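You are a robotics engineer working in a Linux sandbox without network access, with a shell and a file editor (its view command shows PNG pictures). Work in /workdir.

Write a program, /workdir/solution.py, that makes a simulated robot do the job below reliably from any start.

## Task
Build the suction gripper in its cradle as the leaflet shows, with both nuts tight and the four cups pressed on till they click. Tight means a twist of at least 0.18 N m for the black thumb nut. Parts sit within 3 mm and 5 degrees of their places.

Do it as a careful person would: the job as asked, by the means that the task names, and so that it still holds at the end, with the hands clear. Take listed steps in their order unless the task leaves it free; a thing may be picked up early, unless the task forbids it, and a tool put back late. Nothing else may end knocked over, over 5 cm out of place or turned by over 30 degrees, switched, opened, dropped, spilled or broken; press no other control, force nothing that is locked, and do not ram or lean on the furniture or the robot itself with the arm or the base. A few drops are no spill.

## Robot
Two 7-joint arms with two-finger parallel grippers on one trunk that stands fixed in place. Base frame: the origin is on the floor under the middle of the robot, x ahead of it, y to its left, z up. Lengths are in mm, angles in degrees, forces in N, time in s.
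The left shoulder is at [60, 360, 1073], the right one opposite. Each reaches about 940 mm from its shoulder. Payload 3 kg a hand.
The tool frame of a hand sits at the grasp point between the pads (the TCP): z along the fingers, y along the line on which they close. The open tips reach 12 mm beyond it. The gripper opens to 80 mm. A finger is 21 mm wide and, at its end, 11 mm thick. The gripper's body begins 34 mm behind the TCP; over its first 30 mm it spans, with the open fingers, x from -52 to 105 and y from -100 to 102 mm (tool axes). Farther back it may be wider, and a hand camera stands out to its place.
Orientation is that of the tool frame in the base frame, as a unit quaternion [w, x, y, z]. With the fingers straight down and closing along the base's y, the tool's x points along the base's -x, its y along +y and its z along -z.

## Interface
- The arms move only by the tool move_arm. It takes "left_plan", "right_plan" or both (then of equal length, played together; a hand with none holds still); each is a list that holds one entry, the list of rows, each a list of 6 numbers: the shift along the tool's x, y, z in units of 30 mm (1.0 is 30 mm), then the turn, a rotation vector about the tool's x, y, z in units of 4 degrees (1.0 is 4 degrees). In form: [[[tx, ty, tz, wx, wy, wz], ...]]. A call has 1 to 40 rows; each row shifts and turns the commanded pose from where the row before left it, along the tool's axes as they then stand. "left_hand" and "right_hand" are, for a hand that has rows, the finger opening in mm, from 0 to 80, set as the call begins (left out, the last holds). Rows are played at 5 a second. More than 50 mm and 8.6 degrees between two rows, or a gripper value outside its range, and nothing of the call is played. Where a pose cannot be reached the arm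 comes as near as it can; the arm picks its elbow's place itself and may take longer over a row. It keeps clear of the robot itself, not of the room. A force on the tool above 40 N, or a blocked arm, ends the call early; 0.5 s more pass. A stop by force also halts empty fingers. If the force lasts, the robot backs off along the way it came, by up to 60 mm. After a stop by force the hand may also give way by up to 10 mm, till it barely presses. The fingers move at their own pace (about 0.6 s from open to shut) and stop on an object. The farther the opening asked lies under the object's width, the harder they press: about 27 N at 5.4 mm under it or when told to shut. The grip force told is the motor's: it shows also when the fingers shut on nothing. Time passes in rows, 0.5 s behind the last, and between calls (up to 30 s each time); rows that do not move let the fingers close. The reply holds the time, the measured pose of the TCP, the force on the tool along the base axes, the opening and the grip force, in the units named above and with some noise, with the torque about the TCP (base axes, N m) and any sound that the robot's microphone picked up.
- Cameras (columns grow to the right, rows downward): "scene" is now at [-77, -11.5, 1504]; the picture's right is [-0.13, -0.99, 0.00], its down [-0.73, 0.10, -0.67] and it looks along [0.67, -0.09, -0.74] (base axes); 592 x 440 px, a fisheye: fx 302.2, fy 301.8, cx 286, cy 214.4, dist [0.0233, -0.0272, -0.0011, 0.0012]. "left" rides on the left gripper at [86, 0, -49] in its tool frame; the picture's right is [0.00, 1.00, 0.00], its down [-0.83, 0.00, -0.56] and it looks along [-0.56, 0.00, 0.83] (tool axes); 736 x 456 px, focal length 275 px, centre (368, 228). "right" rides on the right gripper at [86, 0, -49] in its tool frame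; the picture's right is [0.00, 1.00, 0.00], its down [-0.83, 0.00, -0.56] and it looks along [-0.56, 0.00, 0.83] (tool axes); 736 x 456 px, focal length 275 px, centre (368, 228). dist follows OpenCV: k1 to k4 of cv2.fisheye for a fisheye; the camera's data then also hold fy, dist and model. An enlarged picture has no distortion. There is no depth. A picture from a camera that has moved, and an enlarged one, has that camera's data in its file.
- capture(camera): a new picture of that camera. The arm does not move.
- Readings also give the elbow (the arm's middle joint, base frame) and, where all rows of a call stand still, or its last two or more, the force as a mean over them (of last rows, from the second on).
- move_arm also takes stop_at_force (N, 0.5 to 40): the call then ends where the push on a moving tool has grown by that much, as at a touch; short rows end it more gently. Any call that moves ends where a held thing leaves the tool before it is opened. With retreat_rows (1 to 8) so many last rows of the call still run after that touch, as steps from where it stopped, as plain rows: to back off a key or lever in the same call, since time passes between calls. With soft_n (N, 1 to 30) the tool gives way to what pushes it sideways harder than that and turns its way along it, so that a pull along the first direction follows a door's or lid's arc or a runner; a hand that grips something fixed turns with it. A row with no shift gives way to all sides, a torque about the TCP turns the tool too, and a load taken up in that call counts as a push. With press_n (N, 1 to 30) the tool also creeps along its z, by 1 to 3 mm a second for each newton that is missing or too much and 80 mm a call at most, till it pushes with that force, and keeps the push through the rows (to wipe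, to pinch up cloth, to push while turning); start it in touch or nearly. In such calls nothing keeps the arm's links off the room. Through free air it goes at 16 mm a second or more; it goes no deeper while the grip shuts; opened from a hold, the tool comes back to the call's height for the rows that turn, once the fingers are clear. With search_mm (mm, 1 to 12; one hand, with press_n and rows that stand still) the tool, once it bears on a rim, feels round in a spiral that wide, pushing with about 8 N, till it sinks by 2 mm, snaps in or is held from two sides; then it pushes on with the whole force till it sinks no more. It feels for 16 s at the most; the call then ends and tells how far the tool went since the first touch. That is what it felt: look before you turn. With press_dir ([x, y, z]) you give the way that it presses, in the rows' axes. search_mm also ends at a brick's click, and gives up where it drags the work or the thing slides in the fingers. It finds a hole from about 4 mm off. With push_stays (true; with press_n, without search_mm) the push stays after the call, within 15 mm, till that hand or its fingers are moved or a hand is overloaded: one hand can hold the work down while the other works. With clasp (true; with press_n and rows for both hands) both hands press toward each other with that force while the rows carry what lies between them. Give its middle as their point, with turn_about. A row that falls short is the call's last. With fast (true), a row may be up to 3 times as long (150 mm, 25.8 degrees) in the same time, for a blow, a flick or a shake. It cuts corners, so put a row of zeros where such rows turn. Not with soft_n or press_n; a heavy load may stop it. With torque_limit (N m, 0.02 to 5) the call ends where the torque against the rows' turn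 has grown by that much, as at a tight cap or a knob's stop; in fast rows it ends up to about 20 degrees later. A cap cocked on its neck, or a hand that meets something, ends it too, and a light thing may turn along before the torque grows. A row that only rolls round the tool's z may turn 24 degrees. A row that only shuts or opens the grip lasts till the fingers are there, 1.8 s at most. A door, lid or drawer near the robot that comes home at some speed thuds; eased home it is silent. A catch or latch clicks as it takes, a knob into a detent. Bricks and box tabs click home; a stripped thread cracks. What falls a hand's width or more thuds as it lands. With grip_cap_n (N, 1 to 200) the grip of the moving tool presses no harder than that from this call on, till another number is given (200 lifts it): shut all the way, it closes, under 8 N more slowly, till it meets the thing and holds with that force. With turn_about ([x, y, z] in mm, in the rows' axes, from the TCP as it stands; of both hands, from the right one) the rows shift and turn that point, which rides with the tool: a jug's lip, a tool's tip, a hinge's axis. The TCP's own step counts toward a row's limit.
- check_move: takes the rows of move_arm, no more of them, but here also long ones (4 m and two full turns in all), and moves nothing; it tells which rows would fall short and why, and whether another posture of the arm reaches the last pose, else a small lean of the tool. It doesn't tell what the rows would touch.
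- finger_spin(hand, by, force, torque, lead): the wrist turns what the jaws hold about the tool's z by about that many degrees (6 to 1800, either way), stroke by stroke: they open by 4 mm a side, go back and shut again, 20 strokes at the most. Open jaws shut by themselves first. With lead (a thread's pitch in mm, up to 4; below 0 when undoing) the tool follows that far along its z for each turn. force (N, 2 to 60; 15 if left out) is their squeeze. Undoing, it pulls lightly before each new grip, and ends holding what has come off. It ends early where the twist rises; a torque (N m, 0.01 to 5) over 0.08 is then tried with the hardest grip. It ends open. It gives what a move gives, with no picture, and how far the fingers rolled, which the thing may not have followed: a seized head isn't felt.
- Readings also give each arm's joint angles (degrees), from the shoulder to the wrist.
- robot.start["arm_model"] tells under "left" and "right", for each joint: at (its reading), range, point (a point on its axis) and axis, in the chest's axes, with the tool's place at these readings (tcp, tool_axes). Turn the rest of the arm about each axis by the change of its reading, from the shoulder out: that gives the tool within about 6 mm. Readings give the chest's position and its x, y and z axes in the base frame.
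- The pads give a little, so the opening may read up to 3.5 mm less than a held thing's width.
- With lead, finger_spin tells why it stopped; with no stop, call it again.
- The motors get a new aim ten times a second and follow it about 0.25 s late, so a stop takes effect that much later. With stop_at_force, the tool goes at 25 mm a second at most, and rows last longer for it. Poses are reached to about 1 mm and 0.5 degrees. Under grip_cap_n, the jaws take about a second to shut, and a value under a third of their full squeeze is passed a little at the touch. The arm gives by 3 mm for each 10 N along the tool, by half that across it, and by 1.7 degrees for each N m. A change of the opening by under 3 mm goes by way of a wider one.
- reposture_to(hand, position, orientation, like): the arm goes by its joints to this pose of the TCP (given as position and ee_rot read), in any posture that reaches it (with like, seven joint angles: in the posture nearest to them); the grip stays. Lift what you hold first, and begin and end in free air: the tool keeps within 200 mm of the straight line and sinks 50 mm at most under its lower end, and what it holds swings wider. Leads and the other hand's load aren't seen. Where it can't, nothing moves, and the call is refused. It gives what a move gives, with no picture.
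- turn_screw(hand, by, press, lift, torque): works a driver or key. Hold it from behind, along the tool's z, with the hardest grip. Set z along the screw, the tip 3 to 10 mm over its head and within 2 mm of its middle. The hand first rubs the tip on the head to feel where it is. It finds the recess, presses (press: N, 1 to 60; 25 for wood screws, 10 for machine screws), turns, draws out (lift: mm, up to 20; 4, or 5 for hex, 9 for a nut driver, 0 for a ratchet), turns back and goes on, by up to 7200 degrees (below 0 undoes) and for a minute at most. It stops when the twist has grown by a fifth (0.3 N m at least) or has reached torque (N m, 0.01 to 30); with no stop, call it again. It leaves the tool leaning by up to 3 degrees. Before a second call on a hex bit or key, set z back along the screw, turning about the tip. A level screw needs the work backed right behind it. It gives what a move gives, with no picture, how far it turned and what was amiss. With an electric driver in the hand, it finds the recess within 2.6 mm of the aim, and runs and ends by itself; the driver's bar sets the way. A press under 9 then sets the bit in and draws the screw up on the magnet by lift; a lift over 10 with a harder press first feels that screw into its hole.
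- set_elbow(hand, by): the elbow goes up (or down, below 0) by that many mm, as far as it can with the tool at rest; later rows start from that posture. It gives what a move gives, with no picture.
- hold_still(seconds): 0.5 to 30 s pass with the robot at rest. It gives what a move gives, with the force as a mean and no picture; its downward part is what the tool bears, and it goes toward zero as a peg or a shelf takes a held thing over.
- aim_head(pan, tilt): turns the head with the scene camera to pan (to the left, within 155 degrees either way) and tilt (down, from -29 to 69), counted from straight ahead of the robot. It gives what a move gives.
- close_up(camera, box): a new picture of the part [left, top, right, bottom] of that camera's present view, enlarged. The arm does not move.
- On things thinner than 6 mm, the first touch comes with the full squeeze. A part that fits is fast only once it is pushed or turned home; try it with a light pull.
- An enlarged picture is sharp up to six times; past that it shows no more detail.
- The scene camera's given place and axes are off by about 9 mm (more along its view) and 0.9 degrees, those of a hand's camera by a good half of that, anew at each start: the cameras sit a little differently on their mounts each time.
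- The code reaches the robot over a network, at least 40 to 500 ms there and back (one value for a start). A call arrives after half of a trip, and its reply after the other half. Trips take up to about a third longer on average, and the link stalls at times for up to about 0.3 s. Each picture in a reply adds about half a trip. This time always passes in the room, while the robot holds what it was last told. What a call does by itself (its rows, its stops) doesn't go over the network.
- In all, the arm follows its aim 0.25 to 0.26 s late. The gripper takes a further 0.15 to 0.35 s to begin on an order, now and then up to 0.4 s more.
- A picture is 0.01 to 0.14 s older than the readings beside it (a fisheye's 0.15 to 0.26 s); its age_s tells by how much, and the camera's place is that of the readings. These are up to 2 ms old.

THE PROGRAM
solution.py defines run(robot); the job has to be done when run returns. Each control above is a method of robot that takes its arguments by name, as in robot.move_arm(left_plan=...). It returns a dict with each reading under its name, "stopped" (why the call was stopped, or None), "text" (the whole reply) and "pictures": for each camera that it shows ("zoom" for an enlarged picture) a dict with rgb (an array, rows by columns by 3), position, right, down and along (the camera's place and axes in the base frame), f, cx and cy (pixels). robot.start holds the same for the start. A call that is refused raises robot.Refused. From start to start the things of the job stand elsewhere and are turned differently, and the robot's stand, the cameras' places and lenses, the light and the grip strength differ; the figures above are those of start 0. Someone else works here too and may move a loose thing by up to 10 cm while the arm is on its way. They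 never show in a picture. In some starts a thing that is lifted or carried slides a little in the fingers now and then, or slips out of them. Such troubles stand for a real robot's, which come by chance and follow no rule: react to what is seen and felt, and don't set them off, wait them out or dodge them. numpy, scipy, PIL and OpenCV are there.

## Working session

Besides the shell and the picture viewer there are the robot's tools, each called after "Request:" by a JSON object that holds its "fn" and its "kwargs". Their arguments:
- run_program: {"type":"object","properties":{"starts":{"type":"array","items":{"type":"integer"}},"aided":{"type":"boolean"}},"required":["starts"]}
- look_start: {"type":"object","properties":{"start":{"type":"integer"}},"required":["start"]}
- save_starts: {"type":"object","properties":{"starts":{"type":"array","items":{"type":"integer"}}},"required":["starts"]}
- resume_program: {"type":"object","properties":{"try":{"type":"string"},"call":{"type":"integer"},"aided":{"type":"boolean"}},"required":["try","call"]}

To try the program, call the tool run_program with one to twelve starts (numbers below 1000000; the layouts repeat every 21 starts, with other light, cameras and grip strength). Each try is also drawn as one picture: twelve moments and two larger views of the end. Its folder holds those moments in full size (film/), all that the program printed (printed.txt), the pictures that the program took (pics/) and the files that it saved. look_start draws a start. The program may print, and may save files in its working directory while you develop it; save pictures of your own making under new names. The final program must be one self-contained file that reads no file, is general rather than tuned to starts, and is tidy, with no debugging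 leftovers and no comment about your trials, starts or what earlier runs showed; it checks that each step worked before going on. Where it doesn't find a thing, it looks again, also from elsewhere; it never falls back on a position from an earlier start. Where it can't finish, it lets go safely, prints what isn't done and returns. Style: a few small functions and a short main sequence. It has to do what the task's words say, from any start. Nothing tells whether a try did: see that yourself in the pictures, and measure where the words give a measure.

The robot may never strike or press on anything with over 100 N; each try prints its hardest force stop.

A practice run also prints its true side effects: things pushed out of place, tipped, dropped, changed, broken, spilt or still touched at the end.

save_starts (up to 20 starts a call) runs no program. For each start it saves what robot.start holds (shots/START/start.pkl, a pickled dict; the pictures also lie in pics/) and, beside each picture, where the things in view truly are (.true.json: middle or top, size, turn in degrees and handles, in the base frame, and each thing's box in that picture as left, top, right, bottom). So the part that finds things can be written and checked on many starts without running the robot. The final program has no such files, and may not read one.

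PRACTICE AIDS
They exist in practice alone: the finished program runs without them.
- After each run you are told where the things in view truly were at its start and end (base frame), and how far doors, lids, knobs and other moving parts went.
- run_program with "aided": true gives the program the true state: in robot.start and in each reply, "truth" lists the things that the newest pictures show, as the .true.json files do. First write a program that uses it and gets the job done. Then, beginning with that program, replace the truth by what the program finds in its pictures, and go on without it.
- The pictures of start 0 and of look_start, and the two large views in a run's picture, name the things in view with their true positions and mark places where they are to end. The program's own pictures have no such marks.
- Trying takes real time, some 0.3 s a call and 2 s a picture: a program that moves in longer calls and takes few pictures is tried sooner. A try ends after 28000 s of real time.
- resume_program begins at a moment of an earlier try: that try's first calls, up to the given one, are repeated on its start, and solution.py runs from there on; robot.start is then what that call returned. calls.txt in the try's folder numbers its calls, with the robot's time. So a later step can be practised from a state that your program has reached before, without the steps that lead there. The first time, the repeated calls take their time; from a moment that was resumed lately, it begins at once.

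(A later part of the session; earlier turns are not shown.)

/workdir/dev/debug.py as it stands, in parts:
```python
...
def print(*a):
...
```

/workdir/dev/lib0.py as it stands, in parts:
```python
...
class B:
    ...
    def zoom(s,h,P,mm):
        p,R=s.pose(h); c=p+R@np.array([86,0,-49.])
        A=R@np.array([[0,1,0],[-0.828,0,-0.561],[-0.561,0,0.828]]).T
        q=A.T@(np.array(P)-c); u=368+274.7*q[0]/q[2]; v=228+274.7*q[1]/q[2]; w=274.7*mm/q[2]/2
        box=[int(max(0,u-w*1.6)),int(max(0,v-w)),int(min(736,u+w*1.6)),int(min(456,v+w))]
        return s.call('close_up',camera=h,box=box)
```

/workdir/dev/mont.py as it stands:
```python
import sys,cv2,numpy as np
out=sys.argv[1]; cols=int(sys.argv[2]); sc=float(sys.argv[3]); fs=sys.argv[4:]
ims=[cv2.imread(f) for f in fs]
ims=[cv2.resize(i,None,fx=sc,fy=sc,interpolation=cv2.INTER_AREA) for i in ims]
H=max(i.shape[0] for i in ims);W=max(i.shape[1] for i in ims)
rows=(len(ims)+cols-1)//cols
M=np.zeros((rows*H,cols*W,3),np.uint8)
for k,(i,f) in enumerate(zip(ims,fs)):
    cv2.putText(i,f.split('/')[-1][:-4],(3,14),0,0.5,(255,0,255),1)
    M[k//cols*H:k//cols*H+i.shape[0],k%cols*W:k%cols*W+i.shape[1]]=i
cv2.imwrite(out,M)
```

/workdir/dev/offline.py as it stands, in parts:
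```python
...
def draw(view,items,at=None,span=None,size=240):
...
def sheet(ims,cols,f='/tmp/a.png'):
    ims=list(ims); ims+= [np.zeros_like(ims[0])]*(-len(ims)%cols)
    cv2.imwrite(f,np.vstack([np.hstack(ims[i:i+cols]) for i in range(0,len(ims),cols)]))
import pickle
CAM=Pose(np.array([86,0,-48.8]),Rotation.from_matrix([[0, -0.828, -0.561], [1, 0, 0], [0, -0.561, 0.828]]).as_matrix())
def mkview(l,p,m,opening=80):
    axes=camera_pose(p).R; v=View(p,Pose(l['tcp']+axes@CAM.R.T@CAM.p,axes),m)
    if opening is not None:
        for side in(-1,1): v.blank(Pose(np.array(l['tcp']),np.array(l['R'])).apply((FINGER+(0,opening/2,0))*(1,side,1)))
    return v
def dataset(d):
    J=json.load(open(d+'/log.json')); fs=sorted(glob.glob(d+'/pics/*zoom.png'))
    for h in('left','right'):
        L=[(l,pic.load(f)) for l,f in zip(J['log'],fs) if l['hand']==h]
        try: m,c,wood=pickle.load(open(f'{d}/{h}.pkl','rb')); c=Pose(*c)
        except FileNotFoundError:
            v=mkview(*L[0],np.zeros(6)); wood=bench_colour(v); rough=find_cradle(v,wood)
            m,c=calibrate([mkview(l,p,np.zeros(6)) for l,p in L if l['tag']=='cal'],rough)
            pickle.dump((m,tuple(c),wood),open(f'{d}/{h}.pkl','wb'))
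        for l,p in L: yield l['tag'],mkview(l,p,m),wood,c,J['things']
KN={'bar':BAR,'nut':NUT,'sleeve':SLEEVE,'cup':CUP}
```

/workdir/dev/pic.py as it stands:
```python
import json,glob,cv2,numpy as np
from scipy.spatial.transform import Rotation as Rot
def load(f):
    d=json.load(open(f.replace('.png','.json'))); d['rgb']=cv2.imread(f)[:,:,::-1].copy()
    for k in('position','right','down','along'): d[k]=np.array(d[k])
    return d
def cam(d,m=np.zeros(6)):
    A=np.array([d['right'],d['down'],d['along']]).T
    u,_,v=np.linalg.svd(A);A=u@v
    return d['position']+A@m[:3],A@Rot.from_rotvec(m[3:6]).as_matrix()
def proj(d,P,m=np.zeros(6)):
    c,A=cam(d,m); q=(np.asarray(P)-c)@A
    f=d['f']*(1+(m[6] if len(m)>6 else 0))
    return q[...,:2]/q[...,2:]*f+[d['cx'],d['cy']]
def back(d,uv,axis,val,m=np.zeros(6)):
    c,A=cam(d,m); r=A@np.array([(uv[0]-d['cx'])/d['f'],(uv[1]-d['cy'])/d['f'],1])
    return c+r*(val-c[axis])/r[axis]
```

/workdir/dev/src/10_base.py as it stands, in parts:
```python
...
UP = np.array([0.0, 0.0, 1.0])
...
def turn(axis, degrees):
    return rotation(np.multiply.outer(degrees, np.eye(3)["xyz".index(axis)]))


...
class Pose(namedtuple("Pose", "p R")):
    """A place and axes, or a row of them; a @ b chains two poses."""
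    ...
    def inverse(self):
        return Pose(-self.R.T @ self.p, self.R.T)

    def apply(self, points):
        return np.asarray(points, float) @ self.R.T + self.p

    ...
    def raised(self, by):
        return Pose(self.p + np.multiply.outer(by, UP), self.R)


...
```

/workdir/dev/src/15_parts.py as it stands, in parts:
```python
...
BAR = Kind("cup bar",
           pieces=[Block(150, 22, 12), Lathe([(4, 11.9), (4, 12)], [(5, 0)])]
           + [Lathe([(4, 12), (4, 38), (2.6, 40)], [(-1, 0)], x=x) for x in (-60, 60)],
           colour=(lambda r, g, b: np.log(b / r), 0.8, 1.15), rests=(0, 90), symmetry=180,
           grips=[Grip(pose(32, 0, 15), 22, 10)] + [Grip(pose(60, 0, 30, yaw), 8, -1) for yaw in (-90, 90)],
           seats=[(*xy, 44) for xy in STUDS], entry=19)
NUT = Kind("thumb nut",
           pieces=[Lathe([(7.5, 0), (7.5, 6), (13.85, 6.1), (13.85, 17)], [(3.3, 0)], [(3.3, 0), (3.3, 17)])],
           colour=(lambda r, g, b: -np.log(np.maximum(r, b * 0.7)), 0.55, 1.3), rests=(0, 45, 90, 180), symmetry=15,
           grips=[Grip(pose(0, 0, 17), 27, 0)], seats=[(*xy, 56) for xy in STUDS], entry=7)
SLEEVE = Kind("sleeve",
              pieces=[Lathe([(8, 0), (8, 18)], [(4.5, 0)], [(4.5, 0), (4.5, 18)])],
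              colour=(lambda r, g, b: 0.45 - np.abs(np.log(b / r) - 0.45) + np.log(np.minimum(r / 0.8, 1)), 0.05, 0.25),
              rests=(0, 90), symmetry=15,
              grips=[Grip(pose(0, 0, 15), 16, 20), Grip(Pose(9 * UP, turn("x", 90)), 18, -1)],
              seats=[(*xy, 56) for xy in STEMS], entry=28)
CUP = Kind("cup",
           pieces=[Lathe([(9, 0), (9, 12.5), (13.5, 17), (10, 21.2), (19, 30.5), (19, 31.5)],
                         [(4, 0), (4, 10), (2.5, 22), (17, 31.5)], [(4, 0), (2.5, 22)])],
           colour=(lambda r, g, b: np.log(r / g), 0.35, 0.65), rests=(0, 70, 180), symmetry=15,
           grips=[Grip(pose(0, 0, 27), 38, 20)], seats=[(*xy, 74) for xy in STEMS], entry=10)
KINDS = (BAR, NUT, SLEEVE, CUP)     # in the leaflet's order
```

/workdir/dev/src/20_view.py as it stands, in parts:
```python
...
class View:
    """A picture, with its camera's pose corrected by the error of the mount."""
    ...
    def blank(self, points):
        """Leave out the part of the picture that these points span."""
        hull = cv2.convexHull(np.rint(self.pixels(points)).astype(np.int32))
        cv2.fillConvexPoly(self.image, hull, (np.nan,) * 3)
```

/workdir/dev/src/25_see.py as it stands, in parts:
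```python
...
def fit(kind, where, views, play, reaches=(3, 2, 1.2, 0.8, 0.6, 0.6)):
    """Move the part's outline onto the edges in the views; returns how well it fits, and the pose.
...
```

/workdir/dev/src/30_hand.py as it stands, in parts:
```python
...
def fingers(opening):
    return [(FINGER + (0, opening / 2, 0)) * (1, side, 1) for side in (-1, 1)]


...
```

View /workdir/runs/012_start1/film.png

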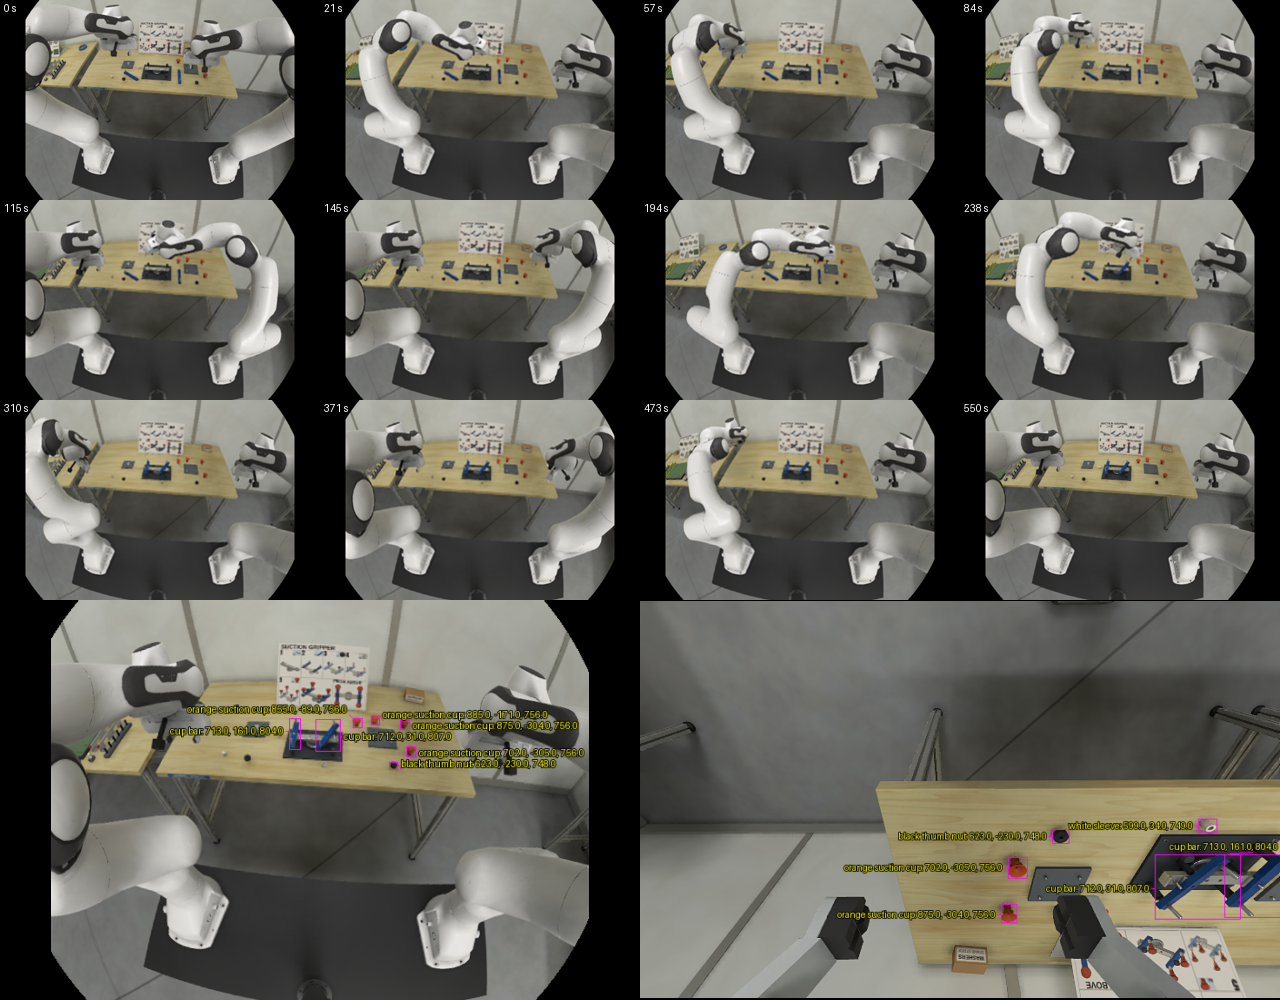

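```bash
cd /workdir && cat runs/012_start2/log.txt | cut -c1-200 | tail -n +28
```

```text
 306 c112 p44 [w490 r397 u92]   hover [-0.59  0.64 -0.68]
 308 c113 p44 [w492 r399 u92]   hover [ 0.81 -0.46  0.02]
 310 c114 p44 [w495 r403 u92]   felt [ 0.21 -0.16  6.62] [0.10 0.40 0.80] stopped
 374 c115 p44 [w600 r507 u92] spin 1050.00 None [714.4  18.1 816.5]
 437 c116 p44 [w709 r616 u92] spin 900.00 None [714.6  17.7 814.3]
 473 c117 p44 [w766 r673 u92] spin 235.00 the twist at the wrist rose to the torque asked for [714.6  17.5 814.4]
 486 c123 p46 [w782 r689 u92] on_pin thumb nut 0.70 [0.70 0.63] [ 0.44 77.36 55.19] 0.04 -0.04
 496 c127 p48 [w795 r701 u93] locate thumb nut 0.65 [(0.66,1) (0.66,1)] [ 716.96 -464.53  748.72] 0.34
 496 c127 p48 [w796 r701 u93] PLAN thumb nut right ((0,-78,56),None,14,0,-6,128)
 501 c129 p49 [w803 r708 u94] unmoved 0.72 [ 0.31 -0.4   0.08]
 506 c131 p49 [w807 r713 u94] grasp [ 0.2   0.38 -0.08] None
 507 c132 p49 [w809 r715 u94] shut 27.00 22.70 [0.10 -0.10 0.10]
 512 c134 p50 [w819 r723 u94] load 0.69 0.69 [-0.16 -0.02 -0.37] [-0.03 -0.45  0.  ]
 514 c135 p50 [w822 r727 u94]   hover [ 0.95  0.35 -0.16]
 515 c136 p50 [w824 r729 u94]   hover [-0.25  0.15 -0.36]
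 517 c137 p50 [w827 r732 u94]   felt [-0.25 -0.05  6.44] [0.10 -1.10 -0.30] stopped
 582 c138 p50 [w922 r826 u94] spin 1060.00 None [ 713.3 -137.3  816.3]
 645 c139 p50 [w1017 r921 u94] spin 900.00 None [ 713.2 -137.8  814.1]
 681 c140 p50 [w1078 r983 u95] spin 210.00 the twist at the wrist rose to the torque asked for [ 713.4 -137.8  814. ]
 694 c146 p52 [w1097 r1001 u95] on_pin thumb nut 0.72 [0.72 0.63] [  0.09 -78.45  55.3 ] 0.06 -0.04
 705 c150 p54 [w1114 r1015 u98] locate sleeve 0.87 [(0.79,1) (0.75,0) (0.53,1)] [598.84  43.19 748.8 ] 0.89
 705 c150 p54 [w1114 r1015 u99] PLAN sleeve right ((-60,78,56),None,19,0,-67,120)
 714 c154 p56 [w1127 r1027 u100] on_pin cup bar 0.66 [0.66 0.43 0.39 0.40 0.27] [-0.86 77.31 43.59] 0.25 0.12
 717 c156 p57 [w1133 r1033 u100] unmoved 0.83 [0.23 0.04 0.33]
 721 c158 p57 [w1139 r1038 u100] Trying again: the fingers met something beside the sleeve.
 737 c165 p60 [w1162 r1059 u102] on_pin sleeve 0.29 [0.29 0.29 0.29 0.23 0.21 0.20 0.16] [-60.74  77.18  56.24] 0.01 -0.00
 752 c170 p62 [w1181 r1077 u104] locate sleeve 0.59 [(0.74,0) (0.75,0) (0.58,0)] [598.66 194.25 750.44] 0.82
 752 c170 p62 [w1182 r1077 u104] PLAN sleeve left ((-60,78,56),None,8,0,2,227)
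 761 c174 p64 [w1196 r1090 u105] on_pin cup bar 0.67 [0.67 0.66 0.30 0.36 0.29] [ 0.17 77.49 43.51] 0.16 -0.54
 765 c176 p65 [w1201 r1096 u105] unmoved 0.87 [ 0.31  0.61 -0.56]
 769 c178 p65 [w1206 r1101 u105] grasp [0.37 0.26 0.34] None
 771 c179 p65 [w1209 r1103 u105] shut 14.90 23.20 [-0.10 -0.30 -0.40]
 774 c181 p66 [w1218 r1112 u105] load 0.79 0.75 [-1.44 -0.    0.57] [-0.01 -5.81  0.  ]
 776 c182 p66 [w1221 r1115 u105]   hover [0.26 0.26 0.5 ]
 778 c183 p66 [w1223 r1117 u105]   hover [-0.54 -0.24  0.8 ]
 781 c184 p66 [w1228 r1122 u105]   felt [-0.84 -0.44 15.4 ] [-0.40 0.30 -1.20] stopped
 784 c185 p66 [w1234 r1128 u105]    ! stopped in row 8 (left hand): it sank and bears again, or is held from two sides; the commanded pose is now the measured one
 784 c185 p66 [w1234 r1128 u105] press {'search_mm': 4} [chest axes: [[1.0, 0.0, 0.0], [0.0, 1.0, 0.0], [0.0, 0.0, 1.0]] head pan, tilt: [6.1, 42.3] stopped in row 8 (left hand): it sank and bears aga
 797 c191 p68 [w1252 r1146 u106] on_pin sleeve 0.76 [0.76 0.57 0.46 0.31 0.39 0.32 0.28] [-60.57  77.34  55.58] 0.26 0.00
 807 c195 p70 [w1267 r1159 u107] locate sleeve 0.87 [(0.85,1) (0.85,1) (0.71,1)] [828.32 194.39 755.75] 1.10
 807 c195 p70 [w1268 r1159 u108] PLAN sleeve left ((60,78,56),None,20,0,-3,9)
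 816 c199 p72 [w1281 r1173 u108] on_pin cup bar 0.64 [0.64 0.62 0.32 0.37 0.29] [-0.29 77.26 43.91] 0.10 -0.02
 820 c201 p73 [w1288 r1179 u108] unmoved 0.92 [ 0.13 -0.07  0.12]
 824 c203 p73 [w1292 r1184 u108] grasp [-0.15 -0.92 -0.25] None
 825 c204 p73 [w1295 r1186 u108] shut 14.50 23.10 [0.10 -0.10 0.60]
 829 c206 p74 [w1304 r1195 u109] load 0.87 0.87 [-0.04 -0.14  0.74] [ 0.01 -0.2   0.  ]
 831 c207 p74 [w1308 r1198 u109]   hover [ 0.57  0.03 -0.56]
 832 c208 p74 [w1311 r1202 u109]   hover [-0.33  0.13  0.24]
 838 c209 p74 [w1324 r1215 u109]   felt [-0.23  0.33  0.14] [0.30 0.40 1.00] None
 851 c215 p76 [w1346 r1236 u110] on_pin sleeve 0.79 [0.79 0.50 0.41 0.28 0.36 0.31 0.25] [59.66 77.3  55.32] 0.03 -0.00
 861 c219 p78 [w1362 r1250 u111] locate sleeve 0.63 [(0.88,1) (0.89,1)] [786.51 204.82 753.28] 1.27
 861 c219 p78 [w1362 r1250 u111] PLAN sleeve left ((-60,-78,56),None,16,0,-18,51)
 871 c223 p80 [w1377 r1265 u112] on_pin cup bar 0.68 [0.68 0.68 0.35 0.38 0.28] [ -0.64 -78.95  43.37] 0.16 -0.80
 876 c225 p81 [w1384 r1271 u112] unmoved 0.42 [-0.2  -0.14  0.04]
 880 c227 p81 [w1389 r1276 u112] grasp [-0.07  0.59 -0.72] None
 881 c228 p81 [w1391 r1279 u112] shut 14.50 23.00 [0.80 -0.20 2.20]
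 886 c230 p82 [w1403 r1290 u113] load 0.58 0.58 [-0.03 -0.06 -0.35] [0.08 0.01 0.  ]
 888 c231 p82 [w1406 r1293 u113]   hover [-0.31 -0.    0.47]
 889 c232 p82 [w1409 r1296 u113]   hover [-0.41 -0.1   0.37]
 895 c233 p82 [w1421 r1308 u113]   felt [ 0.49 -0.2  -2.73] [-0.10 0.00 0.20] None
 908 c239 p84 [w1441 r1327 u114] on_pin sleeve 0.79 [0.79 0.55 0.44 0.29 0.33 0.26 0.20] [-60.19 -77.36  55.74] 0.07 0.00
 993 c280 p104 [w1600 r1459 u141] locate sleeve 0.77 [(0.71,0) (0.71,0) (0.43,1)] [599.29  43.46 749.22] 0.39
 993 c280 p104 [w1600 r1459 u141] PLAN sleeve right None
1085 c322 p124 [w1765 r1600 u167] locate sleeve 0.62 [(0.74,1) (0.73,0) (0.53,1)] [597.42  42.06 751.41] 0.76
1085 c322 p124 [w1766 r1600 u167] PLAN sleeve right ((60,-78,56),None,24,0,38,122)
1094 c326 p126 [w1782 r1615 u168] on_pin cup bar 0.63 [0.63 0.55 0.37 0.37 0.38] [ -0.44 -78.63  43.85] 0.25 -0.95
1100 c328 p127 [w1792 r1624 u168] unmoved 0.38 [ 0.1  -0.07 -0.11]
1104 c330 p127 [w1799 r1632 u168] grasp [-0.32 -0.74 -0.89] None
1105 c331 p127 [w1804 r1637 u168] shut 15.20 23.00 [-0.70 2.40 1.50]
1110 c333 p128 [w1816 r1648 u169] load 0.85 0.85 [-0.02  0.02  0.79] [-0.1  -0.18 -0.  ]
1111 c334 p128 [w1818 r1651 u169]   hover [-0.27 -0.51  0.78]
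1113 c335 p128 [w1821 r1653 u169]   hover [ 0.13 -0.11 -0.72]
1118 c336 p128 [w1832 r1664 u169]   felt [ 0.83 -0.41  1.38] [-0.60 0.20 0.70] stopped
1132 c342 p130 [w1852 r1684 u170] on_pin sleeve 0.77 [0.77 0.60 0.46 0.33 0.33 0.36 0.32] [ 60.37 -79.61  56.08] 0.13 -0.00
1148 c347 p132 [w1877 r1706 u171] locate cup 0.89 [(0.91,0) (0.94,0)] [ 560.97 -110.97  754.99] 0.08
1148 c347 p132 [w1877 r1706 u172] PLAN cup left ((-60,-78,74),None,5,0,13,107)
1156 c351 p134 [w1891 r1719 u173] on_pin cup bar 0.63 [0.63 0.61 0.30 0.33 0.30] [ -0.47 -78.87  43.65] 0.35 -0.39
1160 c353 p135 [w1898 r1726 u173] unmoved 0.94 [-0.32  0.18  0.49]
1164 c355 p135 [w1903 r1732 u173] grasp [ 0.05 -1.1  -0.06] None
1166 c356 p135 [w1907 r1735 u173] shut 36.40 22.50 [0.30 0.00 0.70]
1169 c358 p136 [w1916 r1744 u173] load 0.82 0.82 [-0.06 -0.38  0.32] [ 0.36 -0.2   0.  ]
1171 c359 p136 [w1919 r1747 u173]   hover [-0.08  0.71  0.16]
1173 c360 p136 [w1921 r1749 u173]   hover [-0.18 -0.39  0.36]
1175 c361 p136 [w1925 r1753 u173]   felt [0.32 0.31 8.16] [-0.20 1.30 -0.50] stopped
1177 c362 p136 [w1934 r1762 u173]    ! heard: snap
1177 c362 p136 [w1934 r1762 u173]    ! stopped in row 8 (left hand): it sank and bears again, or is held from two sides; the commanded pose is now the measured one
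1177 c362 p136 [w1934 r1762 u173] press {'search_mm': 4} [head pan, tilt: [6.1, 42.3] heard: snap stopped in row 8 (left hand): it sank and bears again, or is held from two sides; the commanded pose i
1179 c363 p136 [w1941 r1769 u173] press {} [chest position: [-0.3, 0.1, 1072.9] chest axes: [[1.0, 0.0, 0.0003], [0.0, 1.0, -0.0001], [-0.0003, 0.0001, 1.0]] head pan, tilt: [6.1, 42.3]] [ 653.8 -137.
1193 c369 p138 [w1961 r1788 u174] on_pin cup 0.89 [0.89 0.89 0.26] [-59.97 -78.69  74.08] 0.24 -0.00
1208 c374 p140 [w1980 r1806 u175] locate cup 0.89 [(0.90,0) (0.95,0)] [ 674.79 -405.28  755.86] 0.29
1208 c374 p140 [w1980 r1806 u175] PLAN cup right ((60,-78,74),None,12,0,4,177)
1217 c378 p142 [w1991 r1817 u176] on_pin cup bar 0.52 [0.52 0.35 0.37 0.39 0.31] [ -0.05 -79.1   43.43] 0.46 -0.49
1221 c380 p143 [w1998 r1823 u176] unmoved 0.91 [-0.23 -0.27  0.68]
1225 c382 p143 [w2003 r1829 u176] grasp [ 1.28  0.12 -0.89] None
1227 c383 p143 [w2007 r1832 u176] shut 36.20 23.40 [0.80 -0.20 0.30]
1231 c385 p144 [w2018 r1842 u177] load 0.85 0.85 [-0.01  0.   -0.61] [-0.04 -0.41 -0.  ]
1234 c386 p144 [w2022 r1846 u177]   hover [ 0.29 -0.39 -0.02]
1235 c387 p144 [w2025 r1850 u177]   hover [-0.21  0.01 -0.02]
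1238 c388 p144 [w2033 r1858 u177]    ! heard: snap
1238 c388 p144 [w2033 r1858 u177]   felt [-0.01 -0.09  0.68] [0.20 -0.40 -0.80] stopped
1240 c389 p144 [w2041 r1866 u177] press {} [chest position: [-0.4, -0.0, 1072.9] chest axes: [[1.0, 0.0, 0.0004], [0.0, 1.0, 0.0], [-0.0004, 0.0, 1.0]] head pan, tilt: [6.1, 42.3]] [ 773.5 -139.   841
1254 c395 p146 [w2064 r1888 u178] on_pin cup 0.92 [0.92 0.92 0.26] [ 60.35 -79.43  74.43] 0.13 -0.00
1264 c399 p148 [w2080 r1902 u179] locate cup 0.93 [(0.93,0) (0.94,0)] [ 560.7  -366.1   756.01] 0.10
1264 c399 p148 [w2080 r1902 u179] PLAN cup right ((-60,78,74),None,16,0,1,291)
1274 c403 p150 [w2095 r1917 u180] on_pin cup bar 0.63 [0.63 0.38 0.39 0.33 0.30] [-0.52 76.89 43.87] 0.47 0.47
1279 c405 p151 [w2102 r1923 u180] unmoved 0.94 [-0.24 -0.29  0.59]
1284 c407 p151 [w2107 r1929 u180] grasp [-0.14  0.85  0.16] None
1285 c408 p151 [w2110 r1931 u180] shut 36.90 23.10 [-0.40 -0.40 -0.40]
1290 c410 p152 [w2123 r1944 u181] load 0.85 0.85 [-0.24  0.05 -1.13] [-0.12 -0.48  0.  ]
1293 c411 p152 [w2128 r1949 u181]   hover [ 0.05 -0.43 -0.45]
1294 c412 p152 [w2130 r1951 u181]   hover [ 0.15  0.07 -0.45]
1296 c413 p152 [w2134 r1955 u181]   felt [-0.05  0.27  7.75] [-0.20 -1.30 0.40] stopped
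1298 c414 p152 [w2140 r1961 u181]    ! heard: snap
1298 c414 p152 [w2140 r1961 u181]    ! stopped in row 8 (right hand): it sank and bears again, or is held from two sides; the commanded pose is now the measured one
1298 c414 p152 [w2140 r1961 u181] press {'search_mm': 4} [head pan, tilt: [6.1, 42.3] heard: snap stopped in row 8 (right hand): it sank and bears again, or is held from two sides; the commanded pose 
1300 c415 p152 [w2147 r1968 u181] press {} [chest position: [-0.3, -0.1, 1072.9] chest axes: [[1.0, 0.0, 0.0004], [0.0, 1.0, 0.0001], [-0.0004, -0.0001, 1.0]] head pan, tilt: [6.1, 42.3]] [654.1  19.2
1315 c421 p154 [w2172 r1993 u181] on_pin cup 0.92 [0.92 0.91 0.25] [-59.85  77.74  74.61] 0.06 -0.00
1324 c425 p156 [w2188 r2007 u182] locate cup 0.90 [(0.90,0) (0.96,0)] [ 842.21 -228.66  755.7 ] 0.19
1324 c425 p156 [w2188 r2007 u183] PLAN cup right ((60,78,74),None,35,10,-70,32)
1334 c429 p158 [w2200 r2018 u183] on_pin cup bar 0.55 [0.55 0.42 0.40 0.34 0.29] [-0.36 77.17 42.88] 0.51 -0.54
1338 c431 p159 [w2205 r2024 u184] unmoved 0.94 [-0.32 -0.17  0.53]
1342 c433 p159 [w2210 r2028 u184] grasp [-0.27 -0.18 -0.16] None
1344 c434 p159 [w2212 r2031 u184] shut 36.10 22.80 [-0.90 -0.50 0.40]
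1349 c436 p160 [w2221 r2039 u184] load 0.86 0.86 [-0.16 -0.22 -0.9 ] [ 0.35 -0.59 -0.02]
1351 c437 p160 [w2224 r2042 u184]   hover [-0.06  0.29  0.54]
1352 c438 p160 [w2226 r2044 u184]   hover [0.24 0.09 0.24]
1355 c439 p160 [w2230 r2048 u184]   felt [0.04 0.19 3.74] [-0.30 -1.00 0.00] stopped
1357 c440 p160 [w2235 r2053 u184]    ! heard: snap
1357 c440 p160 [w2235 r2053 u184]    ! stopped in row 7 (right hand): it sank and bears again, or is held from two sides; the commanded pose is now the measured one
1357 c440 p160 [w2235 r2053 u184] press {'search_mm': 4} [head pan, tilt: [6.1, 42.3] heard: snap stopped in row 7 (right hand): it sank and bears again, or is held from two sides; the commanded pose 
1359 c441 p160 [w2244 r2061 u184] press {} [chest position: [-0.4, -0.1, 1072.9] chest axes: [[1.0, 0.0, 0.0004], [0.0, 1.0, 0.0001], [-0.0004, -0.0001, 1.0]] head pan, tilt: [6.1, 42.3]] [774.2  18.7
1374 c447 p162 [w2272 r2089 u185] on_pin cup 0.87 [0.87 0.86 0.26] [60.22 76.93 74.45] 0.11 0.00
1374 c447 p162 [w2272 r2089 u185] The suction gripper is built.
```

```bash
cd /workdir && ls runs/012_start1/pics | head -8; ls runs/012_start1/pics/*zoom.png | sed -n '31,34p'; python3 dev/mont.py /tmp/a.png 3 0.6 $(ls runs/012_start1/pics/*zoom.png | sed -n '32,34p') $(ls runs/012_start2/pics/*zoom.png | sed -n '57,58p;66p'); sed -n 155,160p runs/012_start2/calls.txt; grep -n "c15[6-9]" runs/012_start2/log.txt | cut -c1-300; ls runs/012_start2/pics | grep -c true; cat shots/2/pics/000_left.true.json | head -c 1500
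```

```text
000_left.json
000_left.png
000_right.json
000_right.png
000_scene.json
000_scene.png
004_zoom.json
004_zoom.png
runs/012_start1/pics/086_zoom.png
runs/012_start1/pics/092_zoom.png
runs/012_start1/pics/101_zoom.png
runs/012_start1/pics/104_zoom.png
155 717.1 s move_arm
156 717.2 s close_up
157 718.8 s move_arm
158 721.0 s move_arm
159 723.0 s move_arm
160 725.0 s move_arm
51: 717 c156 p57 [w1133 r1033 u100] unmoved 0.83 [0.23 0.04 0.33]
52: 721 c158 p57 [w1139 r1038 u100] Trying again: the fingers met something beside the sleeve.
0
{"time_s": 0.0, "things": [{"name": "cup bar", "centre": [643.0, 253.0, 760.0], "size": [22.0, 150.0, 40.0], "yaw": -147.0, "tilt": 0, "foot_top_z": [740.0, 780.0], "box": [405, 189, 502, 251]}, {"name": "white sleeve", "centre": [599.0, 43.0, 749.0], "size": [16.0, 16.0, 18.0], "yaw": 121.0, "tilt": 0, "foot_top_z": [740.0, 758.0], "box": [305, 187, 318, 203]}, {"name": "white sleeve", "centre": [785.0, 205.0, 757.0], "size": [16.0, 16.0, 18.0], "yaw": -133.0, "tilt": 0, "foot_top_z": [748.0, 766.0], "box": [407, 283, 418, 296]}, {"name": "cup bar", "centre": [649.0, -239.0, 760.0], "size": [22.0, 150.0, 40.0], "yaw": -83.0, "tilt": 0, "foot_top_z": [740.0, 780.0], "box": [82, 176, 166, 269]}, {"name": "white sleeve", "centre": [600.0, 194.0, 749.0], "size": [16.0, 16.0, 18.0], "yaw": -91.0, "tilt": 0, "foot_top_z": [740.0, 758.0], "box": [409, 188, 422, 204]}, {"name": "white sleeve", "centre": [828.0, 194.0, 757.0], "size": [16.0, 16.0, 18.0], "yaw": 147.0, "tilt": 0, "foot_top_z": [748.0, 766.0], "box": [400, 299, 409, 313]}, {"name": "black thumb nut", "centre": [620.0, 87.0, 748.0], "size": [28.0, 28.0, 17.0], "yaw": -55.0, "tilt": 0, "foot_top_z": [740.0, 757.0], "box": [333, 199, 352, 218]}, {"name": "orange suction cup", "centre":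 [561.0, -366.0, 756.0], "size": [38.0, 38.0, 32.0], "yaw": 87.0, "tilt": 0, "foot_top_z": [740.0, 771.0], "box": [0, 161, 17, 188]}, {"name": "orange suction cup", "centre": [561.0, -111.0, 756.0], "size": [38.0, 38.0, 32.0], "yaw": -90.0, 
```

View /tmp/a.png

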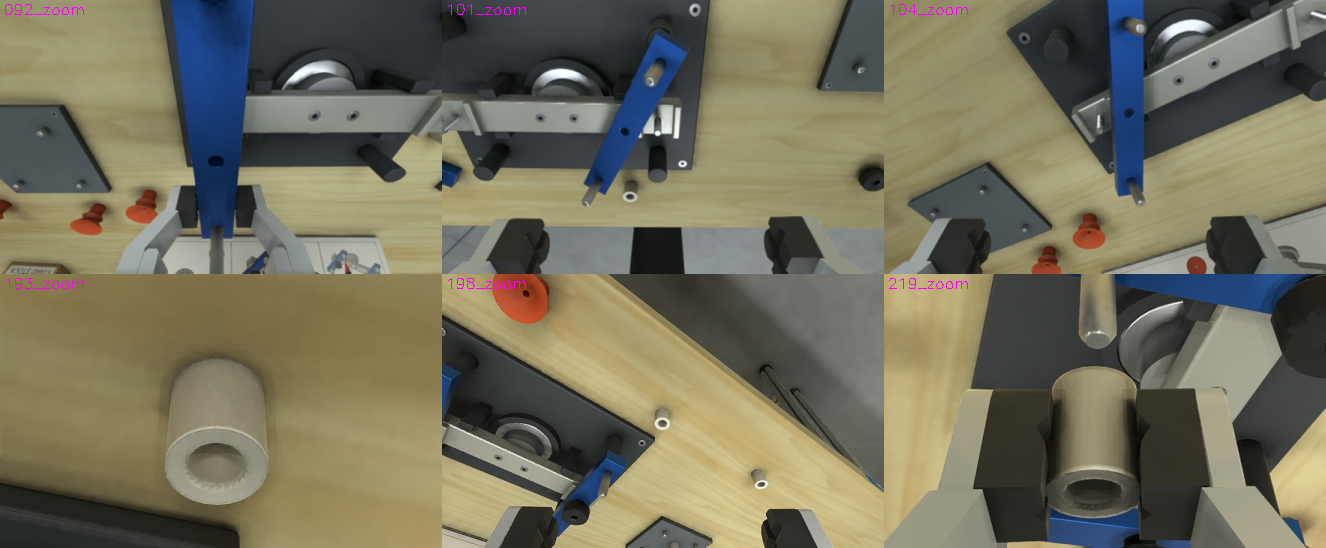

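```bash
cd /workdir && cat > /tmp/q.py <<'E'
exec(open('/workdir/dev/offline.py').read())
V=[json.loads(l) for l in open('runs/012_start2/views.jsonl')]
v=[x for x in V if x['n']==57][0]
T=Pose(np.array(v['tcp']),np.array(v['R'])).raised(-50); C=Pose(*map(np.array,v['cradle']))
print(T.p,T.R,v['opening'])
for n,p in dict(stem=(-60,78,84),barend1=(-75,67,56),barend2=(-75,89,56),plate=(-84,115,8),plate2=(-84,100,8),nut=(0,78,73),post=(-68,78,44)).items():
    print(n,T.inverse().apply(C.apply(p)))
v=[x for x in V if x['n']==58][0]
E
python3 /tmp/q.py; ls runs/012_start2/film; grep -n "" runs/012_start2/times.txt | sed -n 155,160p
```

```text
[598.4  42.9 754.9] [[-0.97 -0.26 -0.  ]
 [-0.26  0.97 -0.  ]
 [ 0.   -0.   -1.  ]] 33.8
stem [-47.25 -37.27 -69.12]
barend1 [-29.97 -43.87 -41.05]
barend2 [-35.7  -22.63 -41.15]
plate [-33.9    4.99   6.76]
plate2 [-30.    -9.49   6.82]
nut [-105.2   -52.86  -58.21]
post [-39.62 -35.03 -29.11]
00_0s.png
01_39s.png
02_84s.png
03_118s.png
04_154s.png
05_226s.png
06_284s.png
07_582s.png
08_755s.png
09_934s.png
10_1290s.png
11_1379s.png
155:155 move_arm 3.3 3.6
156:156 close_up -717.1 2.2
157:157 move_arm 1.7 1.9
158:158 move_arm 2.2 3.4
159:159 move_arm 2.0 2.2
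160:160 move_arm 2.0 2.0
```

```bash
cd /workdir && cat dev/pic.py && python3 - <<'E'
s=open('/workdir/dev/offline.py').read()
s=s[:s.index('import pickle')]+'''import pickle
KN={'bar':BAR,'nut':NUT,'sleeve':SLEEVE,'cup':CUP}
KIND={k.name:k for k in KINDS}
def P2(x): return x and Pose(*map(np.array,x))
class Run:
    def __init__(s,name):
        s.d='/workdir/runs/'+name
        s.meta={m['n']:m for m in map(json.loads,open(s.d+'/views.jsonl'))}
        s.files=sorted(glob.glob(s.d+'/pics/*zoom.png'),key=lambda f:int(f.split('/')[-1].split('_')[0]))
    def view(s,n,mount=None):
        m=s.meta[n]; v=View(pic.load(s.files[n-1]),P2(m['given']),np.array(m['mount']) if mount is None else mount)
        v.tcp=Pose(np.array(m['tcp']),np.array(m['R'])); v.m=m; v.cradle=P2(m['cradle']); v.wood=m['wood'] and np.array(m['wood']); v.target=np.array(m['target'])
        if m['held']: v.kind=KIND[m['held'][0]]; v.held=P2(m['held'][1:])
        else:
            for f in fingers(m['opening']-3)+fingers(m['opening']+3): v.blank(v.tcp.apply(f*(1.15,1,1)+UP))
        return v
'''
open('/workdir/dev/offline.py','w').write(s)
E
cat > /tmp/q.py <<'E'
exec(open('/workdir/dev/offline.py').read())
r=Run('012_start2'); ims=[]
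for n in (66,74,82,128):
    v=r.view(n); kind=v.kind; tool=v.tcp
    play = block_diag(tool.R * (0.7, 0.5, 1.5), tool.R * (1, 2, 0.5))
    for drop,swung in ((0,0),(0,-6),(-4,0)):
        g=(tool @ Pose(np.zeros(3), turn("y", swung)) @ v.held).raised(-drop)
        sc,w=fit(kind,g,[v],play); h=tool.inverse()@w
        print(n,drop,swung,round(sc,2),h.p-v.held.p,Rotation.from_matrix(h.R @ v.held.R.T).as_rotvec(degrees=True))
        ims.append(draw(v,[(kind,w,'%d %.2f'%(n,sc))],w.apply(kind.middle),40,330))
sheet(ims,6)
E
OMP_NUM_THREADS=1 python3 /tmp/q.py
```

```text
import json,glob,cv2,numpy as np
from scipy.spatial.transform import Rotation as Rot
def load(f):
    d=json.load(open(f.replace('.png','.json'))); d['rgb']=cv2.imread(f)[:,:,::-1].copy()
    for k in('position','right','down','along'): d[k]=np.array(d[k])
    return d
def cam(d,m=np.zeros(6)):
    A=np.array([d['right'],d['down'],d['along']]).T
    u,_,v=np.linalg.svd(A);A=u@v
    return d['position']+A@m[:3],A@Rot.from_rotvec(m[3:6]).as_matrix()
def proj(d,P,m=np.zeros(6)):
    c,A=cam(d,m); q=(np.asarray(P)-c)@A
    f=d['f']*(1+(m[6] if len(m)>6 else 0))
    return q[...,:2]/q[...,2:]*f+[d['cx'],d['cy']]
def back(d,uv,axis,val,m=np.zeros(6)):
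    c,A=cam(d,m); r=A@np.array([(uv[0]-d['cx'])/d['f'],(uv[1]-d['cy'])/d['f'],1])
    return c+r*(val-c[axis])/r[axis]
66 0 0 0.75 [ 0.09 -0.12  0.07] [0.04 0.27 0.  ]
66 0 -6 0.82 [-1.44 -0.    0.57] [-0.01 -5.81  0.  ]
66 -4 0 0.56 [ 0.02 -0.04 -4.07] [0.02 0.17 0.  ]
74 0 0 0.87 [-0.04 -0.14  0.74] [ 0.01 -0.2   0.  ]
74 0 -6 0.81 [-1.49 -0.03  0.27] [-0.01 -5.81  0.  ]
74 -4 0 0.6 [-0.03 -0.03 -3.83] [ 0.03 -0.09 -0.  ]
82 0 0 0.58 [-0.03 -0.06 -0.35] [0.08 0.01 0.  ]
82 0 -6 0.55 [-1.7  -0.02 -0.3 ] [ 0.03 -6.05 -0.  ]
82 -4 0 0.84 [ 0.16 -0.04 -3.14] [-0.02 -0.05  0.  ]
128 0 0 0.85 [-0.02  0.02  0.79] [-0.1  -0.18 -0.  ]
128 0 -6 0.78 [-1.52  0.01  0.64] [-0.09 -5.61  0.  ]
128 -4 0 0.56 [-0.    0.09 -4.12] [-0.05  0.13  0.  ]
```

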